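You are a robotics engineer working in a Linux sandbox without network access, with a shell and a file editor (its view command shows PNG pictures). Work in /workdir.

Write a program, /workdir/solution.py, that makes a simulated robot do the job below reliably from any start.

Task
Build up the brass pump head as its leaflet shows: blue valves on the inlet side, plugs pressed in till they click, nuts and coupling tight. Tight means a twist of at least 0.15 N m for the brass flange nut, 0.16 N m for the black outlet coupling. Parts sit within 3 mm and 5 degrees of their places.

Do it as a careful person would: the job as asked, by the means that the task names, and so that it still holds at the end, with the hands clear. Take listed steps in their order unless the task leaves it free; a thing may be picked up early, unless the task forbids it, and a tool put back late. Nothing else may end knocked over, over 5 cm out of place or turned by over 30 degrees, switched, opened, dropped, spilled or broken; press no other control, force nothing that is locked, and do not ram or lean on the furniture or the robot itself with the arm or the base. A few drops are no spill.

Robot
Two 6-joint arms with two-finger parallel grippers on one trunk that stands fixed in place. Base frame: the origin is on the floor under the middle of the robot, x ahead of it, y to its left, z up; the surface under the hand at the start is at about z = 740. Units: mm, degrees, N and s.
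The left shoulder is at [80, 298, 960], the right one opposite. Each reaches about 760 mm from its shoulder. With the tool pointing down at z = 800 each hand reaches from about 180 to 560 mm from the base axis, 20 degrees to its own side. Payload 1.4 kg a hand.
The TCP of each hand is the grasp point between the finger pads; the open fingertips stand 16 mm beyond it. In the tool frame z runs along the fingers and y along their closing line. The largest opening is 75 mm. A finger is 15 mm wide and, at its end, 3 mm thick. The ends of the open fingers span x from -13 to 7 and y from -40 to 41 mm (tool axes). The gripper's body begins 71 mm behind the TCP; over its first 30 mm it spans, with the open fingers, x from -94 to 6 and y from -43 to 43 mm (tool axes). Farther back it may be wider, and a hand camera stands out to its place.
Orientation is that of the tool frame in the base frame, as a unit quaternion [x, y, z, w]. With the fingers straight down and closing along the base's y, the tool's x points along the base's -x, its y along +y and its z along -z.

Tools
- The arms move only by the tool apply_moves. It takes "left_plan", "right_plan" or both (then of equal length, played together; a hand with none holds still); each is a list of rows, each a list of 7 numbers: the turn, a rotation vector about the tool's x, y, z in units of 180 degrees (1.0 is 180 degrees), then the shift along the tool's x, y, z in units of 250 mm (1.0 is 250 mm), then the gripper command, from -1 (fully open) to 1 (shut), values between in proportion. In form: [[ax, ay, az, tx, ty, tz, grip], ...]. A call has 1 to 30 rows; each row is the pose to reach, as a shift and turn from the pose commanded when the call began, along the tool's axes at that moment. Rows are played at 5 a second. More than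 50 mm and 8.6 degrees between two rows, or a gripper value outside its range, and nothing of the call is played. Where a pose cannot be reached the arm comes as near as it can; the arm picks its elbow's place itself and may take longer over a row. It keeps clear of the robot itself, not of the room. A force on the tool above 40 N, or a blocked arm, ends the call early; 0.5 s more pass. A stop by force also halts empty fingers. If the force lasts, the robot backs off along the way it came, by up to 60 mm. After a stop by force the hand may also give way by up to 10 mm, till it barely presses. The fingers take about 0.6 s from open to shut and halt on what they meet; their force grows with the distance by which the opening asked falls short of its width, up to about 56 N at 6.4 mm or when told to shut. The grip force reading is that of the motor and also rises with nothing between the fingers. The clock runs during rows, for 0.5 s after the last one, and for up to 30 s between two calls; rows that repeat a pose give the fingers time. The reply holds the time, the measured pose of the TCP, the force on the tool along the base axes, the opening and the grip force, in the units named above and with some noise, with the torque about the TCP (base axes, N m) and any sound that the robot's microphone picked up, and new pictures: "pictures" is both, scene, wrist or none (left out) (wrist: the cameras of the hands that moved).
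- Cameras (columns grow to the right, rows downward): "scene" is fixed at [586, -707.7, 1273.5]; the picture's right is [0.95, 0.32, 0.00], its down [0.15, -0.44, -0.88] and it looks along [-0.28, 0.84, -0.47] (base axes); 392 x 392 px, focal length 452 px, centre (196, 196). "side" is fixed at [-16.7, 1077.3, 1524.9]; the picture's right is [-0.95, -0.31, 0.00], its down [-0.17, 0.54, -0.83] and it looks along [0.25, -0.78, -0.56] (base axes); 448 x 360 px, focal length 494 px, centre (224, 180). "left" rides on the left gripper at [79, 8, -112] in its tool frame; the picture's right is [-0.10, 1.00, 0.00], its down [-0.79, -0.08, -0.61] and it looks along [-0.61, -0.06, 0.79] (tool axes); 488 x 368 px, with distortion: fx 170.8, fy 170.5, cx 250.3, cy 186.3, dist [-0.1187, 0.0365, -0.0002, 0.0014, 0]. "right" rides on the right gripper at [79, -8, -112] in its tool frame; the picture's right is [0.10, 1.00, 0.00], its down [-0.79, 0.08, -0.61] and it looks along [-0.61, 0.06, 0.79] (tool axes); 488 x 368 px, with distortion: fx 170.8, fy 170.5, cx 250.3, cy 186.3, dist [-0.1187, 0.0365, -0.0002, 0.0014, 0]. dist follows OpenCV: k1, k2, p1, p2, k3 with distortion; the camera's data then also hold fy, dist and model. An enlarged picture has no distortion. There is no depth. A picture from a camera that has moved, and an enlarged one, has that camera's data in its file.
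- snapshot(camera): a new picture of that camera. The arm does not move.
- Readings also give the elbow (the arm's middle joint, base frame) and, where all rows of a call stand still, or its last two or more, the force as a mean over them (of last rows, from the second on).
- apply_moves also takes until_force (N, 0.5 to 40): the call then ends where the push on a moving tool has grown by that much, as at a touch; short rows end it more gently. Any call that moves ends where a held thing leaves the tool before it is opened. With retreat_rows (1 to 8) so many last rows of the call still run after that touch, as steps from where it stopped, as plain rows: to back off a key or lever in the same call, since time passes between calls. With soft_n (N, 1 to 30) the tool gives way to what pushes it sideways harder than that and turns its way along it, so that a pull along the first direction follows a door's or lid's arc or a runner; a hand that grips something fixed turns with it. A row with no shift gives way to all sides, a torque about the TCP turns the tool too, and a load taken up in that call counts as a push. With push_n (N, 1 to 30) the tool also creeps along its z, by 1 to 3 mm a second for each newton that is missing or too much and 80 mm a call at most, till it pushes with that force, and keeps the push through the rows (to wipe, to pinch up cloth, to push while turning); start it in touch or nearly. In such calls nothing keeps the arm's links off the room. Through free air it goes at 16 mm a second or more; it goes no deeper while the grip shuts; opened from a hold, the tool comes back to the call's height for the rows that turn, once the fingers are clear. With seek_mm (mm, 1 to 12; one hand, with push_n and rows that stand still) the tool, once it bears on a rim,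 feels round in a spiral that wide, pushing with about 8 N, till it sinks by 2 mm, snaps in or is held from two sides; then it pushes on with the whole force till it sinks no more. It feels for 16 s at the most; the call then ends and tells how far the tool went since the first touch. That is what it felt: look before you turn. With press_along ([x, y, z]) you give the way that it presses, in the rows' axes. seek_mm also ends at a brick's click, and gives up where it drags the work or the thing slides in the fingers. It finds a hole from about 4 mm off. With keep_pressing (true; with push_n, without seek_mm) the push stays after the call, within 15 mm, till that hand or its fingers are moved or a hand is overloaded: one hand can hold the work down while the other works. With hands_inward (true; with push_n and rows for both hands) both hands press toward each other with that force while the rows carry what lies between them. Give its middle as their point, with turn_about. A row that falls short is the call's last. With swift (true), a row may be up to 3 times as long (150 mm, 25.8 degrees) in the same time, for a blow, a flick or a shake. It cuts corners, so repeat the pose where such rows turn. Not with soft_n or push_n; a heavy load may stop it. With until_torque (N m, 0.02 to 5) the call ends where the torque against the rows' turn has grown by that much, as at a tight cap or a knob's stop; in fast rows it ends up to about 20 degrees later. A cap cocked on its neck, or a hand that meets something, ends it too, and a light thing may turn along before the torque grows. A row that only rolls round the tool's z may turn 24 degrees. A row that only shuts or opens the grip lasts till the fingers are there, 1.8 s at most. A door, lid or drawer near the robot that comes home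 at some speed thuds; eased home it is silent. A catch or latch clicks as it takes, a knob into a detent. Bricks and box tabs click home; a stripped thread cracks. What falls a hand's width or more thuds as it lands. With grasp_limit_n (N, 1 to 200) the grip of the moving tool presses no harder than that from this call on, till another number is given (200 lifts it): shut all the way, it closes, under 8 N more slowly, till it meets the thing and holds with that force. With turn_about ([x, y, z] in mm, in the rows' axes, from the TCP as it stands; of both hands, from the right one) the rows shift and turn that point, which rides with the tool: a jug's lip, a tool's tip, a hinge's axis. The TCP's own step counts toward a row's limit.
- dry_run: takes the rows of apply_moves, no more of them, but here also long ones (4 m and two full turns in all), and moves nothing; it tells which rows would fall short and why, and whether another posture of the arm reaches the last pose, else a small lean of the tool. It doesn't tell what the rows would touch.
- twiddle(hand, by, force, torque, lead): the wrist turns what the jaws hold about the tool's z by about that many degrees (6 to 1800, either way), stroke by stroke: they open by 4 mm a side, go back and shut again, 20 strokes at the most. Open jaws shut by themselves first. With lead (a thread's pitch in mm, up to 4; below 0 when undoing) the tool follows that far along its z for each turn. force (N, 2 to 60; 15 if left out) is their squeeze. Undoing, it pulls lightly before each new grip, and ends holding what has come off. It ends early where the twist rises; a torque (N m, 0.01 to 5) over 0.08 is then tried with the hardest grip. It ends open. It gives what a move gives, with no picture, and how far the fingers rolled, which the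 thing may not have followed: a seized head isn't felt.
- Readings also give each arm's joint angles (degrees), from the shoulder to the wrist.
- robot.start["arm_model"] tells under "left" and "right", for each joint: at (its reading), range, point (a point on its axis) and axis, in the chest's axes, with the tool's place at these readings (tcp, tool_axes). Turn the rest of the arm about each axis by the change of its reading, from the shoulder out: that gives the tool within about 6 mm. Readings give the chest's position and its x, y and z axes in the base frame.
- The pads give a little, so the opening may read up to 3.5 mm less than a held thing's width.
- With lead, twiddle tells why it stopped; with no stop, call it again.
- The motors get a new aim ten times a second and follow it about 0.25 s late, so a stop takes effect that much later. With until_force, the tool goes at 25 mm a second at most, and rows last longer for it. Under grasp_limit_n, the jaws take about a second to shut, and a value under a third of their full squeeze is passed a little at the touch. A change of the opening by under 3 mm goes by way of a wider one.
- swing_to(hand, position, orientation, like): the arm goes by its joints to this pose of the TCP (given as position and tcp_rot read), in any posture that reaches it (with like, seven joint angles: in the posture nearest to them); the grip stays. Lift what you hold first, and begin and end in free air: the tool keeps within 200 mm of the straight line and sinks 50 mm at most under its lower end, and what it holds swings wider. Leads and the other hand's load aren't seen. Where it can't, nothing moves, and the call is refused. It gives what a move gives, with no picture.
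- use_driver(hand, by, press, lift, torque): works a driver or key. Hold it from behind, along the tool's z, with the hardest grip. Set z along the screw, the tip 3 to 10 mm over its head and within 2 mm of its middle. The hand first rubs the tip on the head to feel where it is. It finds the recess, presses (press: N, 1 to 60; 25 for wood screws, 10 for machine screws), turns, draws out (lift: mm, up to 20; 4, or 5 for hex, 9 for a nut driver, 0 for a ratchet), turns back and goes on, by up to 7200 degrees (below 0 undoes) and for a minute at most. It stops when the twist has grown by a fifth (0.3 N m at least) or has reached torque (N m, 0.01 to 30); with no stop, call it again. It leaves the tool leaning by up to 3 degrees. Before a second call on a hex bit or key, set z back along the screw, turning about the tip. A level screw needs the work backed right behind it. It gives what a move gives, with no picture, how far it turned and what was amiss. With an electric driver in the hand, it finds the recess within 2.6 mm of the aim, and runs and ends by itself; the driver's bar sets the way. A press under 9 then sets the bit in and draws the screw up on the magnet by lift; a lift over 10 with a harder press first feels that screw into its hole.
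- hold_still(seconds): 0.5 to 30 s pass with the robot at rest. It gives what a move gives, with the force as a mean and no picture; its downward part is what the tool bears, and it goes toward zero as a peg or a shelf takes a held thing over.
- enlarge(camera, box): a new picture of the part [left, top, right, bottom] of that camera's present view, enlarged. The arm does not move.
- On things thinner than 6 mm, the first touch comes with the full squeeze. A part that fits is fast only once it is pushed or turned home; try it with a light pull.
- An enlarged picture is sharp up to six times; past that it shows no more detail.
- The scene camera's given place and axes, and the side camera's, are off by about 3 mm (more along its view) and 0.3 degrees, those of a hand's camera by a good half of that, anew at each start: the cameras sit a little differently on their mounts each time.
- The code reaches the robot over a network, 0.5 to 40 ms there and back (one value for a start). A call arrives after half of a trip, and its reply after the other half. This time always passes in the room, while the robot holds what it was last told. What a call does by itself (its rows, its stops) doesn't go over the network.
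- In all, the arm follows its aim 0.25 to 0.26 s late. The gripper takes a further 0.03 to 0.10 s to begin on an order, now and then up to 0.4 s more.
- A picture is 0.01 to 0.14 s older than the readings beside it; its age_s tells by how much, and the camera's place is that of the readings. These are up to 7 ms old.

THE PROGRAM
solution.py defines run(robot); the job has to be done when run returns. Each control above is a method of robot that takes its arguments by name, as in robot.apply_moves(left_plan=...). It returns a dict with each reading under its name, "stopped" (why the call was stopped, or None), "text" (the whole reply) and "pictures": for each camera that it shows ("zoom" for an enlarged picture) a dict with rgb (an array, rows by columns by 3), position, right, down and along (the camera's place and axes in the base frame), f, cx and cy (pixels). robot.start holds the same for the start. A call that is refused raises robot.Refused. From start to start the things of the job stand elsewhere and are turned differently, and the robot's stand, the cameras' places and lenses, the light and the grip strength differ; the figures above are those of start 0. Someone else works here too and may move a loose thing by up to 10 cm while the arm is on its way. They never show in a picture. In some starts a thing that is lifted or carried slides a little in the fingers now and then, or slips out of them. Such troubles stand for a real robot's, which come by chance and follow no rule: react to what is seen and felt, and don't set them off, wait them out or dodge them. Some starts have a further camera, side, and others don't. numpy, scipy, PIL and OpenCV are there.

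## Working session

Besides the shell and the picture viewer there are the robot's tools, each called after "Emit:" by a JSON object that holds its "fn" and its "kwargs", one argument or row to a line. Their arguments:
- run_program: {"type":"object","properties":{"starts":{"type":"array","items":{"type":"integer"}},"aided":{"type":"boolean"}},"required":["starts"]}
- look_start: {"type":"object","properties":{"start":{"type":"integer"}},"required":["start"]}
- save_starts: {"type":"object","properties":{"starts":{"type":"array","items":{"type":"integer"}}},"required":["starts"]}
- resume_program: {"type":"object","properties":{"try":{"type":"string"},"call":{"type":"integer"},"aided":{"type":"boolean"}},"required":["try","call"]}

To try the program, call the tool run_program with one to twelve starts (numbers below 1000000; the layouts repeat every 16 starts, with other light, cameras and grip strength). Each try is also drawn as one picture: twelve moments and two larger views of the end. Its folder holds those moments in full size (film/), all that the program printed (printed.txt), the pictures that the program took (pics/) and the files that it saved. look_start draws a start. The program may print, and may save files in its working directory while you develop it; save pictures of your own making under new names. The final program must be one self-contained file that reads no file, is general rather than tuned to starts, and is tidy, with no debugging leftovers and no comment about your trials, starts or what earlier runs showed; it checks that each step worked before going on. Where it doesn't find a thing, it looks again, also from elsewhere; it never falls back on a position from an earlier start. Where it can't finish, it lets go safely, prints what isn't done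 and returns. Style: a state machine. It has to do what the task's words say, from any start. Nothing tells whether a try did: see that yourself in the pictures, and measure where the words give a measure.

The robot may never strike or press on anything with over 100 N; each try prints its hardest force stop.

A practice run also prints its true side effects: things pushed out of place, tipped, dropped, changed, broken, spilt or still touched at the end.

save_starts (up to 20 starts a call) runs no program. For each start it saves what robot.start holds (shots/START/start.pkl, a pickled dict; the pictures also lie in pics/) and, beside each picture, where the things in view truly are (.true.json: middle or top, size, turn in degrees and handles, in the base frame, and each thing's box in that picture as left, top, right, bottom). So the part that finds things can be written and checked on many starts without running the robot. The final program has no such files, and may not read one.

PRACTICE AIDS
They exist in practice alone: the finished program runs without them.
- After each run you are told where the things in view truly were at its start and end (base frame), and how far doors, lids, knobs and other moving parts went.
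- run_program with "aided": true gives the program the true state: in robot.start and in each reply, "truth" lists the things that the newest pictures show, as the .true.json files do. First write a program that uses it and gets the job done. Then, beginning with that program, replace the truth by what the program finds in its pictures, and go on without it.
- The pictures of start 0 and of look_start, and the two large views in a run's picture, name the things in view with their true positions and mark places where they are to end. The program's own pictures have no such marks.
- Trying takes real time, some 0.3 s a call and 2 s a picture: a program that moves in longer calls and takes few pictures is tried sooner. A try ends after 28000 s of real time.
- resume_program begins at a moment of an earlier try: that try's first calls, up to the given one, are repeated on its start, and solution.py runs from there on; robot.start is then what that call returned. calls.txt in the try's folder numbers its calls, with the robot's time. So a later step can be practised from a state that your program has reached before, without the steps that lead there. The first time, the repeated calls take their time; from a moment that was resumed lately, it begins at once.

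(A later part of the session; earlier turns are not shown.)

Emit:
{"fn": "run_program", "kwargs": {
  "starts": [160,161,162,163,164,165,166,167,168,169,170,171]
}}

```text
start 160: the program ran to its end; ended at 396 s after 222 calls; force stops 0; side effects: none; picture: runs/041_start160/film.png
truly, at the start (base frame, mm): blue check valve middle [298.0, 375.0, 755.0], turned 116.0 degrees; blue check valve middle [550.0, 158.0, 755.0], turned -54.0 degrees; blue check valve middle [528.0, 96.0, 755.0], turned 72.0 degrees; black valve cover middle [218.0, 23.0, 756.0], turned -99.0 degrees; red check valve middle [210.0, 282.0, 755.0], turned -57.0 degrees; red check valve middle [414.0, 281.0, 755.0], turned -163.0 degrees; red check valve middle [544.0, 247.0, 755.0], turned 145.0 degrees; black valve cover middle [280.0, 18.0, 756.0], turned -90.0 degrees; large jetter middle [313.0, -72.0, 748.0], turned 98.0 degrees; valve plug middle [222.0, 351.0, 750.0], turned 9.0 degrees; valve plug middle [431.0, 202.0, 750.0], turned -95.0 degrees; valve plug middle [355.0, 235.0, 750.0], turned -10.0 degrees; brass flange nut middle [311.0, -207.0, 747.0], turned 9.0 degrees; brass flange nut middle [285.0, -131.0, 747.0], turned 53.0 degrees; valve plug middle [241.0, 225.0, 750.0], turned -159.0 degrees; valve plug middle [374.0, 166.0, 750.0], turned -115.0 degrees
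truly, at the end (base frame, mm): blue check valve middle [298.0, 375.0, 755.0], turned 116.0 degrees; blue check valve middle [550.0, 158.0, 755.0], turned -54.0 degrees; blue check valve middle [528.0, 96.0, 755.0], turned 72.0 degrees; black valve cover middle [218.0, 23.0, 756.0], turned -99.0 degrees; red check valve middle [210.0, 282.0, 755.0], turned -57.0 degrees; red check valve middle [414.0, 281.0, 755.0], turned -163.0 degrees; red check valve middle [544.0, 247.0, 755.0], turned 145.0 degrees; black valve cover middle [276.0, 17.0, 756.0], turned -96.0 degrees; large jetter middle [308.0, -42.0, 748.0], turned 97.0 degrees; valve plug middle [222.0, 351.0, 750.0], turned 9.0 degrees; valve plug middle [431.0, 202.0, 750.0], turned -95.0 degrees; valve plug middle [355.0, 235.0, 750.0], turned -10.0 degrees; brass flange nut middle [311.0, -207.0, 747.0], turned 9.0 degrees; brass flange nut middle [285.0, -131.0, 747.0], turned 53.0 degrees; valve plug middle [241.0, 225.0, 750.0], turned -159.0 degrees; valve plug middle [374.0, 166.0, 750.0], turned -115.0 degrees
kind jetter
APPROACH: the jetter doesn't lie as it did
APPROACH: the jetter doesn't lie as it did
APPROACH: the jetter doesn't lie as it did
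APPROACH: the jetter doesn't lie as it did
APPROACH: the jetter doesn't lie as it did
APPROACH: the jetter doesn't lie as it did
APPROACH: the jetter doesn't lie as it did
APPROACH: the jetter doesn't lie as it did
APPROACH: the jetter doesn't lie as it did
APPROACH: the jetter doesn't lie as it did
APPROACH: the jetter doesn't lie as it did
Not done: 1 x jetter
calls 222 sim 396 real 832 cpu 179

start 161: the program ran to its end; ended at 400 s after 306 calls; force stops 0; side effects: ph jetter on the floor; picture: runs/041_start161/film.png
truly, at the start (base frame, mm): blue check valve middle [292.0, 180.0, 755.0], turned -65.0 degrees; blue check valve middle [506.0, 234.0, 755.0], turned 75.0 degrees; blue check valve middle [629.0, 142.0, 755.0], turned -62.0 degrees; black valve cover middle [288.0, 3.0, 752.0], turned -86.0 degrees; red check valve middle [557.0, 195.0, 755.0], turned 131.0 degrees; red check valve middle [621.0, 376.0, 755.0], turned -159.0 degrees; red check valve middle [390.0, 154.0, 755.0], turned -58.0 degrees; black valve cover middle [374.0, 16.0, 756.0], turned -82.0 degrees; large jetter middle [532.0, -195.0, 753.0], turned -74.0 degrees; valve plug middle [682.0, 302.0, 750.0], turned -109.0 degrees; valve plug middle [332.0, 248.0, 750.0], turned -141.0 degrees; valve plug middle [621.0, 42.0, 750.0], turned -143.0 degrees; brass flange nut middle [448.0, -194.0, 747.0], turned -160.0 degrees; brass flange nut middle [326.0, -132.0, 747.0], turned 69.0 degrees; valve plug middle [483.0, 348.0, 750.0], turned -165.0 degrees; valve plug middle [277.0, 344.0, 750.0], turned -129.0 degrees
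truly, at the end (base frame, mm): blue check valve middle [292.0, 180.0, 755.0], turned -65.0 degrees; blue check valve middle [506.0, 234.0, 755.0], turned 75.0 degrees; blue check valve middle [629.0, 142.0, 755.0], turned -62.0 degrees; black valve cover middle [288.0, 3.0, 752.0], turned -86.0 degrees; red check valve middle [557.0, 195.0, 755.0], turned 131.0 degrees; red check valve middle [621.0, 376.0, 755.0], turned -159.0 degrees; red check valve middle [390.0, 154.0, 755.0], turned -58.0 degrees; black valve cover middle [374.0, 16.0, 756.0], turned -82.0 degrees; large jetter middle [-424.0, -808.0, 8.0], turned -120.0 degrees; valve plug middle [682.0, 302.0, 750.0], turned -109.0 degrees; valve plug middle [332.0, 248.0, 750.0], turned -141.0 degrees; valve plug middle [621.0, 42.0, 750.0], turned -143.0 degrees; brass flange nut middle [448.0, -194.0, 747.0], turned -160.0 degrees; brass flange nut middle [326.0, -132.0, 747.0], turned 69.0 degrees; valve plug middle [483.0, 348.0, 750.0], turned -165.0 degrees; valve plug middle [277.0, 344.0, 750.0], turned -129.0 degrees
kind jetter
CARRY: practice drop
APPROACH: the jetter doesn't lie as it did
No loose jetter was seen.
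No loose jetter was seen.
No loose jetter was seen.
Not done: 1 x jetter
calls 306 sim 400 real 791 cpu 137

start 162: the program ran to its end; ended at 446 s after 276 calls; force stops 0; side effects: none; picture: runs/041_start162/film.png
truly, at the start (base frame, mm): blue check valve middle [466.0, 219.0, 755.0], turned 26.0 degrees; blue check valve middle [235.0, 285.0, 755.0], turned 135.0 degrees; blue check valve middle [378.0, 236.0, 755.0], turned -166.0 degrees; black valve cover middle [220.0, -32.0, 756.0], turned -90.0 degrees; red check valve middle [544.0, 24.0, 755.0], turned 118.0 degrees; red check valve middle [211.0, 171.0, 755.0], turned -149.0 degrees; red check valve middle [514.0, -23.0, 755.0], turned 34.0 degrees; black valve cover middle [280.0, -32.0, 756.0], turned -90.0 degrees; large jetter middle [373.0, -221.0, 753.0], turned -180.0 degrees; valve plug middle [447.0, 271.0, 750.0], turned -100.0 degrees; valve plug middle [519.0, -92.0, 750.0], turned -154.0 degrees; valve plug middle [177.0, 37.0, 750.0], turned 2.0 degrees; brass flange nut middle [314.0, -221.0, 747.0], turned -67.0 degrees; brass flange nut middle [259.0, -162.0, 747.0], turned 101.0 degrees; valve plug middle [440.0, 140.0, 750.0], turned 112.0 degrees; valve plug middle [219.0, 101.0, 750.0], turned -44.0 degrees
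truly, at the end (base frame, mm): blue check valve middle [466.0, 219.0, 755.0], turned 26.0 degrees; blue check valve middle [235.0, 285.0, 755.0], turned 135.0 degrees; blue check valve middle [378.0, 236.0, 755.0], turned -166.0 degrees; black valve cover middle [220.0, -32.0, 756.0], turned -90.0 degrees; red check valve middle [544.0, 24.0, 755.0], turned 118.0 degrees; red check valve middle [211.0, 171.0, 755.0], turned -149.0 degrees; red check valve middle [280.0, 94.0, 750.0], turned 155.0 degrees; black valve cover middle [280.0, -32.0, 756.0], turned -90.0 degrees; large jetter middle [373.0, -221.0, 753.0], turned -180.0 degrees; valve plug middle [447.0, 271.0, 750.0], turned -100.0 degrees; valve plug middle [519.0, -92.0, 750.0], turned -154.0 degrees; valve plug middle [177.0, 37.0, 750.0], turned 2.0 degrees; brass flange nut middle [314.0, -221.0, 747.0], turned -67.0 degrees; brass flange nut middle [259.0, -162.0, 747.0], turned 101.0 degrees; valve plug middle [440.0, 140.0, 750.0], turned 112.0 degrees; valve plug middle [219.0, 101.0, 750.0], turned -44.0 degrees
kind red valve
CARRY: practice drop
SET_DOWN: the right arm was stopped: stopped in row 9 (right hand): the held thing left the tool; the commanded pose is now the measured one
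DRAG: the right arm didn't get there
Not done: 3 x red valve
calls 276 sim 446 real 840 cpu 154

start 163: the program ran to its end; ended at 439 s after 317 calls; force stops 0; side effects: none; picture: runs/041_start163/film.png
truly, at the start (base frame, mm): blue check valve middle [578.0, 271.0, 755.0], turned 92.0 degrees; blue check valve middle [170.0, -64.0, 755.0], turned -27.0 degrees; blue check valve middle [443.0, 154.0, 755.0], turned 91.0 degrees; black valve cover middle [220.0, -82.0, 756.0], turned -90.0 degrees; red check valve middle [499.0, 141.0, 755.0], turned -9.0 degrees; red check valve middle [312.0, 95.0, 755.0], turned 87.0 degrees; red check valve middle [420.0, 299.0, 755.0], turned -90.0 degrees; black valve cover middle [286.0, -72.0, 756.0], turned -91.0 degrees; large jetter middle [538.0, -157.0, 753.0], turned 12.0 degrees; valve plug middle [331.0, 147.0, 750.0], turned 34.0 degrees; valve plug middle [597.0, 197.0, 750.0], turned -15.0 degrees; valve plug middle [519.0, -62.0, 750.0], turned -167.0 degrees; brass flange nut middle [299.0, -207.0, 747.0], turned -117.0 degrees; brass flange nut middle [477.0, -387.0, 747.0], turned 43.0 degrees; valve plug middle [511.0, 65.0, 750.0], turned -150.0 degrees; valve plug middle [232.0, 248.0, 750.0], turned -111.0 degrees
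truly, at the end (base frame, mm): blue check valve middle [578.0, 271.0, 755.0], turned 92.0 degrees; blue check valve middle [170.0, -64.0, 755.0], turned -27.0 degrees; blue check valve middle [443.0, 154.0, 755.0], turned 91.0 degrees; black valve cover middle [220.0, -82.0, 756.0], turned -90.0 degrees; red check valve middle [499.0, 141.0, 755.0], turned -9.0 degrees; red check valve middle [312.0, 95.0, 755.0], turned 87.0 degrees; red check valve middle [420.0, 299.0, 755.0], turned -90.0 degrees; black valve cover middle [286.0, -72.0, 756.0], turned -91.0 degrees; large jetter middle [538.0, -157.0, 753.0], turned 12.0 degrees; valve plug middle [331.0, 147.0, 750.0], turned 34.0 degrees; valve plug middle [597.0, 197.0, 750.0], turned -15.0 degrees; valve plug middle [346.0, -285.0, 750.0], turned -172.0 degrees; brass flange nut middle [299.0, -207.0, 747.0], turned -117.0 degrees; brass flange nut middle [477.0, -387.0, 747.0], turned 43.0 degrees; valve plug middle [511.0, 65.0, 750.0], turned -150.0 degrees; valve plug middle [232.0, 248.0, 750.0], turned -111.0 degrees
kind plug
CARRY: practice drop
recovered 1 after 27 s tries 1
CARRY: practice drop
recovered 2 after 23 s tries 1
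CARRY: practice drop
recovered 3 after 21 s tries 1
CARRY: practice drop
recovered 4 after 20 s tries 1
CARRY: practice drop
recovered 5 after 18 s tries 1
CARRY: practice drop
recovered 6 after 24 s tries 1
CARRY: practice drop
recovered 7 after 21 s tries 1
CARRY: practice drop
recovered 8 after 21 s tries 1
CARRY: practice drop
recovered 9 after 23 s tries 1
CARRY: practice drop
recovered 10 after 22 s tries 1
CARRY: practice drop
recovered 11 after 19 s tries 1
CARRY: practice drop
recovered 12 after 22 s tries 1
CARRY: practice drop
recovered 13 after 21 s tries 1
CARRY: practice drop
recovered 14 after 22 s tries 1
CARRY: practice drop
Not done: 6 x plug
calls 317 sim 439 real 840 cpu 136

start 164: the program ran to its end; ended at 304 s after 238 calls; force stops 0; side effects: none; picture: runs/041_start164/film.png
truly, at the start (base frame, mm): blue check valve middle [376.0, 333.0, 755.0], turned -149.0 degrees; blue check valve middle [207.0, 160.0, 755.0], turned -144.0 degrees; blue check valve middle [589.0, 284.0, 755.0], turned 60.0 degrees; black valve cover middle [220.0, 18.0, 756.0], turned -90.0 degrees; red check valve middle [271.0, 162.0, 755.0], turned -116.0 degrees; red check valve middle [194.0, 291.0, 755.0], turned -104.0 degrees; red check valve middle [435.0, 362.0, 755.0], turned -175.0 degrees; black valve cover middle [288.0, 16.0, 756.0], turned -94.0 degrees; large jetter middle [276.0, -188.0, 753.0], turned -176.0 degrees; valve plug middle [288.0, 216.0, 750.0], turned -72.0 degrees; valve plug middle [351.0, 239.0, 750.0], turned 43.0 degrees; valve plug middle [450.0, 294.0, 750.0], turned -76.0 degrees; brass flange nut middle [542.0, -70.0, 747.0], turned 37.0 degrees; brass flange nut middle [274.0, -234.0,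 747.0], turned -97.0 degrees; valve plug middle [470.0, 219.0, 750.0], turned 159.0 degrees; valve plug middle [502.0, -20.0, 750.0], turned -11.0 degrees
truly, at the end (base frame, mm): blue check valve middle [376.0, 333.0, 755.0], turned -149.0 degrees; blue check valve middle [207.0, 160.0, 755.0], turned -144.0 degrees; blue check valve middle [589.0, 284.0, 755.0], turned 60.0 degrees; black valve cover middle [220.0, 18.0, 756.0], turned -90.0 degrees; red check valve middle [271.0, 162.0, 755.0], turned -116.0 degrees; red check valve middle [194.0, 291.0, 755.0], turned -104.0 degrees; red check valve middle [435.0, 362.0, 755.0], turned -175.0 degrees; black valve cover middle [288.0, 16.0, 756.0], turned -94.0 degrees; large jetter middle [276.0, -188.0, 753.0], turned -176.0 degrees; valve plug middle [288.0, 216.0, 750.0], turned -72.0 degrees; valve plug middle [351.0, 239.0, 750.0], turned 43.0 degrees; valve plug middle [450.0, 294.0, 750.0], turned -76.0 degrees; brass flange nut middle [542.0, -70.0, 747.0], turned 37.0 degrees; brass flange nut middle [274.0, -234.0, 747.0], turned -97.0 degrees; valve plug middle [470.0, 219.0, 750.0], turned 159.0 degrees; valve plug middle [547.0, -317.0, 753.0], turned 41.0 degrees
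kind plug
CARRY: practice drop
recovered 1 after 21 s tries 1
CARRY: practice drop
recovered 2 after 23 s tries 1
CARRY: practice drop
recovered 3 after 23 s tries 1
CARRY: practice drop
recovered 4 after 23 s tries 1
CARRY: practice drop
recovered 5 after 22 s tries 1
CARRY: practice drop
No plug can be taken.
No plug can be taken.
No plug can be taken.
Not done: 6 x plug
calls 238 sim 304 real 676 cpu 111

start 165: the program ran to its end; ended at 444 s after 300 calls; force stops 0; side effects: none; picture: runs/041_start165/film.png
truly, at the start (base frame, mm): blue check valve middle [391.0, 307.0, 755.0], turned -175.0 degrees; blue check valve middle [227.0, 122.0, 755.0], turned -75.0 degrees; blue check valve middle [529.0, 56.0, 755.0], turned 144.0 degrees; black valve cover middle [218.0, -38.0, 756.0], turned -95.0 degrees; red check valve middle [495.0, 170.0, 755.0], turned 64.0 degrees; red check valve middle [283.0, 327.0, 755.0], turned -72.0 degrees; red check valve middle [365.0, 177.0, 755.0], turned -161.0 degrees; black valve cover middle [287.0, -27.0, 756.0], turned -95.0 degrees; large jetter middle [539.0, -140.0, 753.0], turned -23.0 degrees; valve plug middle [429.0, 198.0, 750.0], turned -124.0 degrees; valve plug middle [319.0, 268.0, 750.0], turned 64.0 degrees; valve plug middle [283.0, 209.0, 750.0], turned 75.0 degrees; brass flange nut middle [522.0, -16.0, 747.0], turned -165.0 degrees; brass flange nut middle [512.0, -88.0, 747.0], turned -161.0 degrees; valve plug middle [454.0, 253.0, 750.0], turned -92.0 degrees; valve plug middle [277.0, 119.0, 750.0], turned -170.0 degrees
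truly, at the end (base frame, mm): blue check valve middle [391.0, 307.0, 755.0], turned -175.0 degrees; blue check valve middle [227.0, 122.0, 755.0], turned -75.0 degrees; blue check valve middle [529.0, 56.0, 755.0], turned 144.0 degrees; black valve cover middle [218.0, -38.0, 756.0], turned -95.0 degrees; red check valve middle [495.0, 170.0, 755.0], turned 64.0 degrees; red check valve middle [283.0, 327.0, 755.0], turned -72.0 degrees; red check valve middle [365.0, 177.0, 755.0], turned -161.0 degrees; black valve cover middle [287.0, -27.0, 756.0], turned -95.0 degrees; large jetter middle [568.0, -145.0, 748.0], turned -98.0 degrees; valve plug middle [429.0, 198.0, 750.0], turned -124.0 degrees; valve plug middle [319.0, 268.0, 750.0], turned 64.0 degrees; valve plug middle [283.0, 209.0, 750.0], turned 75.0 degrees; brass flange nut middle [522.0, -16.0, 747.0], turned -165.0 degrees; brass flange nut middle [512.0, -86.0, 747.0], turned -161.0 degrees; valve plug middle [454.0, 253.0, 750.0], turned -92.0 degrees; valve plug middle [277.0, 119.0, 750.0], turned -170.0 degrees
kind coupling
APPROACH: the coupling doesn't lie as it did
CARRY: practice drop
recovered 1 after 60 s tries 2
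CARRY: practice drop
recovered 2 after 24 s tries 1
CARRY: practice drop
recovered 3 after 22 s tries 1
CARRY: practice drop
recovered 4 after 20 s tries 1
CARRY: practice drop
recovered 5 after 94 s tries 3
CARRY: practice drop
Not done: 1 x coupling
calls 300 sim 444 real 846 cpu 147

start 166: the program ran to its end; ended at 441 s after 329 calls; force stops 0; side effects: none; picture: runs/041_start166/film.png
truly, at the start (base frame, mm): blue check valve middle [414.0, 183.0, 755.0], turned -119.0 degrees; blue check valve middle [347.0, 183.0, 755.0], turned 83.0 degrees; blue check valve middle [386.0, 120.0, 755.0], turned -56.0 degrees; black valve cover middle [269.0, -36.0, 756.0], turned -81.0 degrees; red check valve middle [308.0, 263.0, 755.0], turned -134.0 degrees; red check valve middle [284.0, 190.0, 755.0], turned -130.0 degrees; red check valve middle [261.0, 271.0, 755.0], turned -122.0 degrees; black valve cover middle [331.0, -34.0, 756.0], turned -87.0 degrees; large jetter middle [353.0, -239.0, 753.0], turned -149.0 degrees; valve plug middle [411.0, 273.0, 750.0], turned 92.0 degrees; valve plug middle [560.0, 321.0, 750.0], turned 7.0 degrees; valve plug middle [326.0, 100.0, 750.0], turned -109.0 degrees; brass flange nut middle [288.0, -170.0, 747.0], turned -110.0 degrees; brass flange nut middle [494.0, -224.0, 747.0], turned -29.0 degrees; valve plug middle [474.0, 290.0, 750.0], turned 100.0 degrees; valve plug middle [528.0, 134.0, 750.0], turned 21.0 degrees
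truly, at the end (base frame, mm): blue check valve middle [414.0, 183.0, 755.0], turned -119.0 degrees; blue check valve middle [347.0, 183.0, 755.0], turned 83.0 degrees; blue check valve middle [386.0, 120.0, 755.0], turned -56.0 degrees; black valve cover middle [269.0, -36.0, 756.0], turned -81.0 degrees; red check valve middle [308.0, 263.0, 755.0], turned -134.0 degrees; red check valve middle [284.0, 190.0, 755.0], turned -130.0 degrees; red check valve middle [261.0, 271.0, 755.0], turned -122.0 degrees; black valve cover middle [331.0, -34.0, 756.0], turned -87.0 degrees; large jetter middle [353.0, -239.0, 753.0], turned -149.0 degrees; valve plug middle [411.0, 273.0, 750.0], turned 92.0 degrees; valve plug middle [560.0, 321.0, 750.0], turned 7.0 degrees; valve plug middle [326.0, 100.0, 750.0], turned -109.0 degrees; brass flange nut middle [288.0, -170.0, 747.0], turned -110.0 degrees; brass flange nut middle [494.0, -224.0, 747.0], turned -29.0 degrees; valve plug middle [474.0, 290.0, 750.0], turned 100.0 degrees; valve plug middle [528.0, 134.0, 750.0], turned 21.0 degrees
kind plug
CARRY: practice drop
recovered 1 after 19 s tries 1
CARRY: practice drop
recovered 2 after 20 s tries 1
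CARRY: practice drop
recovered 3 after 20 s tries 1
CARRY: practice drop
recovered 4 after 19 s tries 1
CARRY: practice drop
recovered 5 after 22 s tries 1
CARRY: practice drop
recovered 6 after 19 s tries 1
CARRY: practice drop
recovered 7 after 21 s tries 1
CARRY: practice drop
recovered 8 after 23 s tries 1
CARRY: practice drop
recovered 9 after 22 s tries 1
CARRY: practice drop
recovered 10 after 19 s tries 1
CARRY: practice drop
recovered 11 after 20 s tries 1
CARRY: practice drop
recovered 12 after 19 s tries 1
CARRY: practice drop
recovered 13 after 19 s tries 1
CARRY: practice drop
GRASP: the fingers didn't close on the plug
GRASP: the fingers didn't close on the plug
Not done: 6 x plug
calls 329 sim 441 real 824 cpu 131

start 167: the program ran to its end; ended at 442 s after 324 calls; force stops 0; side effects: none; picture: runs/041_start167/film.png
truly, at the start (base frame, mm): blue check valve middle [465.0, 192.0, 755.0], turned -1.0 degrees; blue check valve middle [436.0, 54.0, 755.0], turned 158.0 degrees; blue check valve middle [506.0, 110.0, 755.0], turned -76.0 degrees; black valve cover middle [380.0, -72.0, 756.0], turned -90.0 degrees; red check valve middle [340.0, 156.0, 755.0], turned 157.0 degrees; red check valve middle [642.0, 131.0, 755.0], turned 77.0 degrees; red check valve middle [321.0, -150.0, 755.0], turned 13.0 degrees; black valve cover middle [430.0, -82.0, 756.0], turned -90.0 degrees; large jetter middle [360.0, -325.0, 753.0], turned -178.0 degrees; valve plug middle [431.0, 103.0, 750.0], turned -130.0 degrees; valve plug middle [691.0, 15.0, 750.0], turned 86.0 degrees; valve plug middle [364.0, 68.0, 750.0], turned 61.0 degrees; brass flange nut middle [584.0, -280.0, 747.0], turned 48.0 degrees; brass flange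 nut middle [679.0, -183.0, 747.0], turned 23.0 degrees; valve plug middle [688.0, 234.0, 750.0], turned 63.0 degrees; valve plug middle [396.0, 176.0, 750.0], turned 43.0 degrees
truly, at the end (base frame, mm): blue check valve middle [465.0, 192.0, 755.0], turned -1.0 degrees; blue check valve middle [436.0, 54.0, 755.0], turned 158.0 degrees; blue check valve middle [506.0, 110.0, 755.0], turned -76.0 degrees; black valve cover middle [380.0, -72.0, 756.0], turned -90.0 degrees; red check valve middle [340.0, 156.0, 755.0], turned 157.0 degrees; red check valve middle [642.0, 131.0, 755.0], turned 77.0 degrees; red check valve middle [321.0, -150.0, 755.0], turned 13.0 degrees; black valve cover middle [430.0, -82.0, 756.0], turned -90.0 degrees; large jetter middle [360.0, -325.0, 753.0], turned -178.0 degrees; valve plug middle [431.0, 103.0, 750.0], turned -130.0 degrees; valve plug middle [691.0, 15.0, 750.0], turned 86.0 degrees; valve plug middle [364.0, 68.0, 750.0], turned 61.0 degrees; brass flange nut middle [407.0, -275.0, 747.0], turned 60.0 degrees; brass flange nut middle [679.0, -183.0, 747.0], turned 23.0 degrees; valve plug middle [688.0, 234.0, 750.0], turned 63.0 degrees; valve plug middle [396.0, 176.0, 750.0], turned 43.0 degrees
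kind nut
CARRY: practice drop
recovered 1 after 23 s tries 1
CARRY: practice drop
recovered 2 after 20 s tries 1
CARRY: practice drop
recovered 3 after 22 s tries 1
CARRY: practice drop
recovered 4 after 20 s tries 1
CARRY: practice drop
recovered 5 after 21 s tries 1
CARRY: practice drop
recovered 6 after 20 s tries 1
CARRY: practice drop
recovered 7 after 22 s tries 1
CARRY: practice drop
recovered 8 after 19 s tries 1
CARRY: practice drop
recovered 9 after 20 s tries 1
CARRY: practice drop
recovered 10 after 19 s tries 1
CARRY: practice drop
recovered 11 after 20 s tries 1
CARRY: practice drop
APPROACH: the nut doesn't lie as it did
recovered 12 after 33 s tries 2
CARRY: practice drop
recovered 13 after 19 s tries 1
CARRY: practice drop
recovered 14 after 19 s tries 1
CARRY: practice drop
Not done: 4 x nut
calls 324 sim 442 real 801 cpu 116

start 168: the program ran to its end; ended at 306 s after 239 calls; force stops 0; side effects: none; picture: runs/041_start168/film.png
truly, at the start (base frame, mm): blue check valve middle [315.0, -8.0, 755.0], turned 14.0 degrees; blue check valve middle [316.0, 265.0, 755.0], turned -114.0 degrees; blue check valve middle [356.0, -47.0, 755.0], turned 11.0 degrees; black valve cover middle [426.0, -44.0, 756.0], turned -45.0 degrees; red check valve middle [545.0, 351.0, 755.0], turned -156.0 degrees; red check valve middle [486.0, 368.0, 755.0], turned 133.0 degrees; red check valve middle [520.0, 298.0, 755.0], turned -172.0 degrees; black valve cover middle [470.0, 1.0, 756.0], turned -45.0 degrees; large jetter middle [612.0, -115.0, 753.0], turned 167.0 degrees; valve plug middle [386.0, 227.0, 750.0], turned 11.0 degrees; valve plug middle [351.0, 354.0, 750.0], turned -72.0 degrees; valve plug middle [412.0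, 343.0, 750.0], turned -145.0 degrees; brass flange nut middle [660.0, -215.0, 747.0], turned 41.0 degrees; brass flange nut middle [503.0, -154.0, 747.0], turned 20.0 degrees; valve plug middle [377.0, 88.0, 750.0], turned -105.0 degrees; valve plug middle [266.0, 167.0, 750.0], turned -139.0 degrees
truly, at the end (base frame, mm): blue check valve middle [315.0, -8.0, 755.0], turned 14.0 degrees; blue check valve middle [316.0, 265.0, 755.0], turned -114.0 degrees; blue check valve middle [356.0, -47.0, 755.0], turned 11.0 degrees; black valve cover middle [426.0, -44.0, 756.0], turned -45.0 degrees; red check valve middle [552.0, 403.0, 750.0], turned 166.0 degrees; red check valve middle [472.0, 367.0, 755.0], turned 138.0 degrees; red check valve middle [556.0, 282.0, 755.0], turned -171.0 degrees; black valve cover middle [470.0, 1.0, 756.0], turned -45.0 degrees; large jetter middle [612.0, -115.0, 753.0], turned 167.0 degrees; valve plug middle [386.0, 227.0, 750.0], turned 11.0 degrees; valve plug middle [351.0, 354.0, 750.0], turned -72.0 degrees; valve plug middle [412.0, 343.0, 750.0], turned -145.0 degrees; brass flange nut middle [660.0, -215.0, 747.0], turned 41.0 degrees; brass flange nut middle [503.0, -154.0, 747.0], turned 20.0 degrees; valve plug middle [481.0, 399.0, 753.0], turned 117.0 degrees; valve plug middle [266.0, 167.0, 750.0], turned -139.0 degrees
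kind plug
CARRY: practice drop
recovered 1 after 21 s tries 1
CARRY: practice drop
recovered 2 after 21 s tries 1
CARRY: practice drop
recovered 3 after 21 s tries 1
CARRY: practice drop
recovered 4 after 21 s tries 1
CARRY: practice drop
recovered 5 after 22 s tries 1
CARRY: practice drop
No plug can be taken.
No plug can be taken.
No plug can be taken.
Not done: 6 x plug
calls 239 sim 306 real 667 cpu 106

start 169: the program ran to its end; ended at 438 s after 291 calls; force stops 0; side effects: none; picture: runs/041_start169/film.png
truly, at the start (base frame, mm): blue check valve middle [532.0, 166.0, 755.0], turned -62.0 degrees; blue check valve middle [524.0, 29.0, 755.0], turned -133.0 degrees; blue check valve middle [542.0, 84.0, 755.0], turned 57.0 degrees; black valve cover middle [205.0, -82.0, 752.0], turned -86.0 degrees; red check valve middle [299.0, 172.0, 755.0], turned 12.0 degrees; red check valve middle [277.0, 360.0, 755.0], turned 80.0 degrees; red check valve middle [191.0, 347.0, 755.0], turned 73.0 degrees; black valve cover middle [296.0, 18.0, 756.0], turned -87.0 degrees; large jetter middle [348.0, -152.0, 753.0], turned -60.0 degrees; valve plug middle [522.0, 245.0, 750.0], turned -11.0 degrees; valve plug middle [381.0, 267.0, 750.0], turned 145.0 degrees; valve plug middle [422.0, 368.0, 750.0], turned -49.0 degrees; brass flange nut middle [282.0, -200.0, 747.0], turned 23.0 degrees; brass flange nut middle [486.0, -241.0, 747.0], turned 175.0 degrees; valve plug middle [223.0, 122.0, 750.0], turned -21.0 degrees; valve plug middle [214.0, 185.0, 750.0], turned 67.0 degrees
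truly, at the end (base frame, mm): blue check valve middle [532.0, 166.0, 755.0], turned -62.0 degrees; blue check valve middle [524.0, 29.0, 755.0], turned -133.0 degrees; blue check valve middle [542.0, 84.0, 755.0], turned 57.0 degrees; black valve cover middle [205.0, -82.0, 752.0], turned -86.0 degrees; red check valve middle [299.0, 172.0, 755.0], turned 12.0 degrees; red check valve middle [277.0, 360.0, 755.0], turned 80.0 degrees; red check valve middle [191.0, 347.0, 755.0], turned 73.0 degrees; black valve cover middle [296.0, 18.0, 756.0], turned -87.0 degrees; large jetter middle [348.0, -152.0, 753.0], turned -60.0 degrees; valve plug middle [522.0, 245.0, 750.0], turned -11.0 degrees; valve plug middle [375.0, 262.0, 750.0], turned 143.0 degrees; valve plug middle [422.0, 368.0, 750.0], turned -49.0 degrees; brass flange nut middle [282.0, -200.0, 747.0], turned 23.0 degrees; brass flange nut middle [486.0, -241.0, 747.0], turned 175.0 degrees; valve plug middle [223.0, 122.0, 750.0], turned -21.0 degrees; valve plug middle [214.0, 185.0, 750.0], turned 67.0 degrees
kind plug
CARRY: practice drop
recovered 1 after 24 s tries 1
CARRY: practice drop
recovered 2 after 19 s tries 1
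CARRY: practice drop
recovered 3 after 22 s tries 1
CARRY: practice drop
recovered 4 after 22 s tries 1
CARRY: practice drop
recovered 5 after 22 s tries 1
CARRY: practice drop
recovered 6 after 23 s tries 1
CARRY: practice drop
recovered 7 after 23 s tries 1
CARRY: practice drop
recovered 8 after 21 s tries 1
CARRY: practice drop
recovered 9 after 18 s tries 1
CARRY: practice drop
APPROACH: the plug doesn't lie as it did
DRAG: the left arm didn't get there
Not done: 6 x plug
calls 290 sim 438 real 848 cpu 151

start 170: the program ran to its end; ended at 230 s after 183 calls; force stops 0; side effects: none; picture: runs/041_start170/film.png
truly, at the start (base frame, mm): blue check valve middle [269.0, 255.0, 755.0], turned -7.0 degrees; blue check valve middle [544.0, 381.0, 755.0], turned 26.0 degrees; blue check valve middle [656.0, 217.0, 755.0], turned 6.0 degrees; black valve cover middle [291.0, 13.0, 753.0], turned -85.0 degrees; red check valve middle [430.0, 242.0, 755.0], turned -42.0 degrees; red check valve middle [511.0, 210.0, 755.0], turned 159.0 degrees; red check valve middle [402.0, 298.0, 755.0], turned 55.0 degrees; black valve cover middle [390.0, -1.0, 756.0], turned -86.0 degrees; large jetter middle [385.0, -151.0, 753.0], turned -103.0 degrees; valve plug middle [599.0, 193.0, 750.0], turned -76.0 degrees; valve plug middle [620.0, 126.0, 750.0], turned -110.0 degrees; valve plug middle [521.0, 324.0, 750.0], turned 7.0 degrees; brass flange nut middle [590.0, -261.0, 747.0], turned -47.0 degrees; brass flange nut middle [332.0, -214.0, 747.0], turned -59.0 degrees; valve plug middle [676.0, 388.0, 750.0], turned 129.0 degrees; valve plug middle [469.0, 333.0, 750.0], turned 156.0 degrees
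truly, at the end (base frame, mm): blue check valve middle [269.0, 255.0, 755.0], turned -7.0 degrees; blue check valve middle [544.0, 381.0, 755.0], turned 26.0 degrees; blue check valve middle [656.0, 217.0, 755.0], turned 6.0 degrees; black valve cover middle [291.0, 13.0, 753.0], turned -85.0 degrees; red check valve middle [430.0, 242.0, 755.0], turned -42.0 degrees; red check valve middle [511.0, 210.0, 755.0], turned 159.0 degrees; red check valve middle [402.0, 298.0, 755.0], turned 55.0 degrees; black valve cover middle [390.0, -1.0, 756.0], turned -86.0 degrees; large jetter middle [385.0, -151.0, 753.0], turned -103.0 degrees; valve plug middle [599.0, 193.0, 750.0], turned -76.0 degrees; valve plug middle [414.0, 406.0, 750.0], turned -154.0 degrees; valve plug middle [521.0, 324.0, 750.0], turned 7.0 degrees; brass flange nut middle [590.0, -261.0, 747.0], turned -47.0 degrees; brass flange nut middle [332.0, -214.0, 747.0], turned -59.0 degrees; valve plug middle [676.0, 388.0, 750.0], turned 129.0 degrees; valve plug middle [469.0, 333.0, 750.0], turned 156.0 degrees
kind plug
CARRY: practice drop
recovered 1 after 31 s tries 1
CARRY: practice drop
No plug can be taken.
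No plug can be taken.
No plug can be taken.
Not done: 6 x plug
calls 183 sim 230 real 564 cpu 97

start 171: the program ran to its end; ended at 239 s after 197 calls; force stops 0; side effects: none; picture: runs/041_start171/film.png
truly, at the start (base frame, mm): blue check valve middle [471.0, 196.0, 755.0], turned 129.0 degrees; blue check valve middle [394.0, 317.0, 755.0], turned 69.0 degrees; blue check valve middle [373.0, 78.0, 755.0], turned -28.0 degrees; black valve cover middle [320.0, -32.0, 756.0], turned -90.0 degrees; red check valve middle [271.0, -32.0, 755.0], turned -7.0 degrees; red check valve middle [323.0, 108.0, 755.0], turned -21.0 degrees; red check valve middle [610.0, 21.0, 755.0], turned -161.0 degrees; black valve cover middle [378.0, -57.0, 756.0], turned -91.0 degrees; large jetter middle [270.0, -295.0, 753.0], turned -121.0 degrees; valve plug middle [568.0, 145.0, 750.0], turned -100.0 degrees; valve plug middle [292.0, 246.0, 750.0], turned -122.0 degrees; valve plug middle [376.0, 140.0, 750.0], turned -112.0 degrees; brass flange nut middle [388.0, -241.0, 747.0], turned -72.0 degrees; brass flange nut middle [277.0, -164.0, 747.0], turned 85.0 degrees; valve plug middle [514.0, 357.0, 750.0], turned 164.0 degrees; valve plug middle [417.0, 266.0, 750.0], turned -7.0 degrees
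truly, at the end (base frame, mm): blue check valve middle [471.0, 196.0, 755.0], turned 129.0 degrees; blue check valve middle [394.0, 317.0, 755.0], turned 69.0 degrees; blue check valve middle [373.0, 78.0, 755.0], turned -28.0 degrees; black valve cover middle [320.0, -32.0, 756.0], turned -90.0 degrees; red check valve middle [271.0, -32.0, 755.0], turned -7.0 degrees; red check valve middle [323.0, 108.0, 755.0], turned -21.0 degrees; red check valve middle [610.0, 21.0, 755.0], turned -161.0 degrees; black valve cover middle [378.0, -57.0, 756.0], turned -91.0 degrees; large jetter middle [270.0, -295.0, 753.0], turned -121.0 degrees; valve plug middle [406.0, 426.0, 750.0], turned 106.0 degrees; valve plug middle [292.0, 246.0, 750.0], turned -122.0 degrees; valve plug middle [376.0, 140.0, 750.0], turned -112.0 degrees; brass flange nut middle [388.0, -241.0, 747.0], turned -72.0 degrees; brass flange nut middle [277.0, -164.0, 747.0], turned 85.0 degrees; valve plug middle [514.0, 357.0, 750.0], turned 164.0 degrees; valve plug middle [417.0, 266.0, 750.0], turned -7.0 degrees
kind plug
CARRY: practice drop
recovered 1 after 25 s tries 1
CARRY: practice drop
recovered 2 after 23 s tries 1
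CARRY: practice drop
No plug can be taken.
No plug can be taken.
No plug can be taken.
Not done: 6 x plug
calls 197 sim 239 real 564 cpu 97
```

```bash
cd /workdir && for s in 160 162; do echo "=== $s"; grep -v "sight\|>> swing" runs/041_start$s/notes.txt | cut -c1-150 | head -75; done
```

```text
=== 160
[0 0s] FIND_HEAD
[7 10s] SURVEY
[36 35s]   identify plug 0.58 [242.1 456.5 753.8] tilt 94 heading 8
[37 35s]   identify blue valve 0.52 [330.5 458.3 748.1] tilt 76 heading 103
[43 50s]   identify nut 0.60 [318. -204.2 746.9] tilt 0 heading -51
[46 50s]   identify jetter 0.71 [320.1 -68.5 747.9] tilt 90 heading -172
[61 67s]   parts [3, 3, 7, 2, 4, 1, 1] [410.81 36.1 740.]
[61 67s] CHOOSE jetter (0.0, -128.0)
[61 67s]   plan None
[61 67s] APPROACH
[67 92s]   gauge 0.65 [-1.3 -2.5 -2.01]
[67 92s]   gauged [-1.49 -2.63 -0.44]
[69 92s]   identify jetter 0.59 [318.6 -71.4 747.4] tilt 90 heading -171
[69 92s]   plan None
[69 92s] RAKE
[70 104s]   trim [-2.41 0.73 -0.] [0.29 1.18 -0.91 -0.46 0.51 0.44]
[71 106s]   trim [1.2 0. -0.] [0.14 0.56 -0.26 0.99 0.64 0.32]
[72 108s] DRAG
[72 108s]   hooked [-0.5 0.72 -3.51]
[74 111s]   dragged [-4.89 21.48 -15.8] [-2.12 24.91 0.] [0.5 -0.45 1.42 2.57 0.61 0.01] [1.9 -5.2 -3.]
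[76 113s] SEARCH
[80 118s]   identify jetter 0.68 [313.7 -39.2 747.9] tilt 95 heading -171
[80 118s] CHOOSE jetter (0.0, -128.0)
[80 118s]   plan None
[80 118s] APPROACH
[84 134s]   gauge 0.51 [1.85 -2.61 -3.63]
[87 134s] MISHAP the jetter doesn't lie as it did
[87 134s] RECOVER
[88 138s] SEARCH
[92 142s]   identify jetter 0.66 [313.6 -39. 748.2] tilt 95 heading -170
[92 142s] CHOOSE jetter (0.0, -128.0)
[92 142s]   plan None
[92 142s] APPROACH
[96 159s]   gauge 0.52 [0.99 -1.74 -3.56]
[99 159s] MISHAP the jetter doesn't lie as it did
[99 159s] RECOVER
[100 164s] SEARCH
[106 168s]   identify jetter 0.66 [313.6 -38.5 748.8] tilt 93 heading -169
[106 168s] CHOOSE jetter (0.0, -128.0)
[106 168s]   plan None
[106 168s] APPROACH
[110 187s]   gauge 0.47 [3.52 -4.98 -4.63]
[113 187s] MISHAP the jetter doesn't lie as it did
[113 187s] RECOVER
[114 192s] SEARCH
[118 196s]   identify jetter 0.68 [314. -39.4 747.9] tilt 95 heading -172
[118 196s] CHOOSE jetter (0.0, -128.0)
[118 196s]   plan None
[118 196s] APPROACH
[122 211s]   gauge 0.50 [1.14 -1.73 -3.5]
[125 211s] MISHAP the jetter doesn't lie as it did
[125 211s] RECOVER
[126 215s] SEARCH
[132 219s]   identify jetter 0.67 [314. -39.2 748.] tilt 95 heading -171
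[133 219s] CHOOSE jetter (0.0, -128.0)
[133 219s]   plan None
[133 219s] APPROACH
[137 238s]   gauge 0.50 [0.99 -2.09 -3.35]
[140 238s] MISHAP the jetter doesn't lie as it did
[140 238s] RECOVER
[141 243s] SEARCH
[145 247s]   identify jetter 0.66 [313.8 -39.2 748.] tilt 95 heading -170
[145 247s] CHOOSE jetter (0.0, -128.0)
[145 247s]   plan None
[145 247s] APPROACH
[149 262s]   gauge 0.52 [1.55 -2.37 -3.68]
[152 262s] MISHAP the jetter doesn't lie as it did
[152 262s] RECOVER
[153 266s] SEARCH
[157 270s]   identify jetter 0.69 [313.4 -38.7 747.9] tilt 95 heading -172
[157 270s] CHOOSE jetter (0.0, -128.0)
[157 270s]   plan None
[157 270s] APPROACH
[161 287s]   gauge 0.51 [1.5 -2.07 -3.23]
[164 287s] MISHAP the jetter doesn't lie as it did
=== 162
[0 0s] FIND_HEAD
[7 10s] SURVEY
[12 15s]   identify cover 0.73 [278.9 -30. 752.2] tilt 5 heading 1
[36 37s]   identify red valve 0.50 [278.6 385.1 750.5] tilt 87 heading -86
[37 37s]   identify plug 0.56 [237.3 406.9 753.2] tilt 82 heading -1
[48 52s]   identify plug 0.66 [175.4 38.8 749.8] tilt 0 heading 0
[62 72s]   parts [3, 3, 7, 2, 4, 1, 1] [403.28 -15.32 740.]
[62 72s] CHOOSE red valve (27.0, -43.0)
[62 72s]   plan right 5.66 [32. 59. 63. 37. 0. 4.] lean 20
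[62 72s] APPROACH
[66 79s]   identify red valve 0.86 [512.8 -19.2 754.6] tilt 0 heading 0
[66 79s]   plan right 5.23 [32. 60. 62. 37. 0. 4.] lean 20
[66 79s] GRASP
[67 83s]   down [-0.57 -1.36 -2.62]
[68 84s]   width 12.50
[70 85s]   held 0.63 [-0.3 1.1 0.3 0.2 -0.8 0.]
[70 85s]     slid 0.62 [-0.6 0.8 0.8 0.3 -1.1 0.] 0.62
[70 85s] CARRY
[71 90s] DROP 1
[72 92s]    >> apply_moves heard: thud
[72 92s] MISHAP practice drop
[72 92s] RECOVER
[73 94s] SEARCH
[79 96s]   identify red valve 0.84 [313.4 -262.5 751.6] tilt 102 heading -7
[79 96s] CHOOSE red valve (27.0, -43.0)
[79 96s]   plan right 20.95 [2. 61. 83. 72. -6. 9.] lean 36
[79 96s] APPROACH
[83 106s]   identify red valve 0.78 [313.8 -261.9 750.4] tilt 101 heading -7
[83 106s]   plan right 20.63 [3. 61. 83. 72. -6. 9.] lean 36
[83 106s] GRASP
[84 111s]   down [1.81 -1.45 5.88]
[85 112s]   width 12.50
[87 113s]   held 0.68 [-0.4 1.6 -0.1 1. 1. 0.1]
[87 113s]     slid 0.68 [-0.4 1.6 -0.1 1. 1.3 0.2] 0.66
[87 113s] SET_DOWN
[87 113s]   spot [516.5 -252.43 772.99] 4.86 lean 59.51 tilt 7.13
[88 116s]    >> apply_moves stopped in row 9 (right hand): the held thing left the tool; the commanded pose is now the measured one
[89 117s] MISHAP the right arm was stopped: stopped in row 9 (right hand): the held thing left the tool; the commanded pose is now the measured one
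[89 117s] RECOVER
[90 118s] SEARCH
[95 120s]   identify coupling 0.47 [393.3 -320.3 758.2] tilt 88 heading -90
[96 120s]   identify red valve 0.74 [321.8 -147.6 751.6] tilt 103 heading -80
[96 120s] CHOOSE red valve (27.0, -43.0)
[96 120s]   plan None
[96 120s] APPROACH
[100 139s]   gauge 0.71 [-1.72 -1.31 -0.95]
[100 139s]   gauged [-1.66 -1.2 -0.44]
[102 139s]   identify red valve 0.67 [319.8 -149. 751.5] tilt 101 heading -81
[102 139s]   plan None
[102 139s] APPROACH
[105 152s]   gauge 0.74 [1.54 3.09 -1.41]
[105 152s]   gauged [1.1 3.01 -0.35]
[108 152s]   identify red valve 0.69 [320.9 -146.1 751.1] tilt 102 heading -81
[108 152s]   plan None
[108 152s] APPROACH
[111 167s]   gauge 0.66 [0.43 -1.27 -1.16]
[111 167s]   gauged [0.29 -1.2 -0.25]
[115 167s]   identify red valve 0.67 [321.5 -147.2 750.5] tilt 102 heading -80
[115 167s]   plan None
[115 167s] RAKE
[116 183s]   trim [-3.27 -2.73 -0.] [-0.11 1.37 0.64 -1.67 -0.27 -0.73]
[117 185s]   trim [0.11 1.71 -0.] [-0.09 0.23 0.27 -1.52 0.88 -0.33]
[118 187s]   trim [0.4 1.45 -0.] [-0.08 0.23 0.16 -0.12 1.15 -0.32]
[119 188s]   trim [0.61 0.35 -0.] [-0.14 0.21 0.17 -0.91 0.87 -0.32]
[120 190s] DRAG
[120 190s]   hooked [1.13 -0.05 0.82]
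[122 193s]   dragged [-31.68 -47.19 -13.6] [-24.77 -43.43 0.] [-0.29 -0.25 0.88 -2.15 -0.81 -0.71] [0. 3.5 -4.9]
[124 195s]    >> apply_moves right hand out of reach, approached as far as the arm can: row 8 (row 8: the arm would meet the robot's body; short by 4.
[125 196s] MISHAP the right arm didn't get there
[125 196s] RECOVER
[126 199s] SEARCH
[131 204s]   identify red valve 0.82 [306.5 -157.9 751.5] tilt 102 heading -62
[131 204s] CHOOSE red valve (27.0, -43.0)
[131 204s]   plan right 42.87 [37. 25. 131. 23. -0. -79.] lean 0
[131 204s] APPROACH
```

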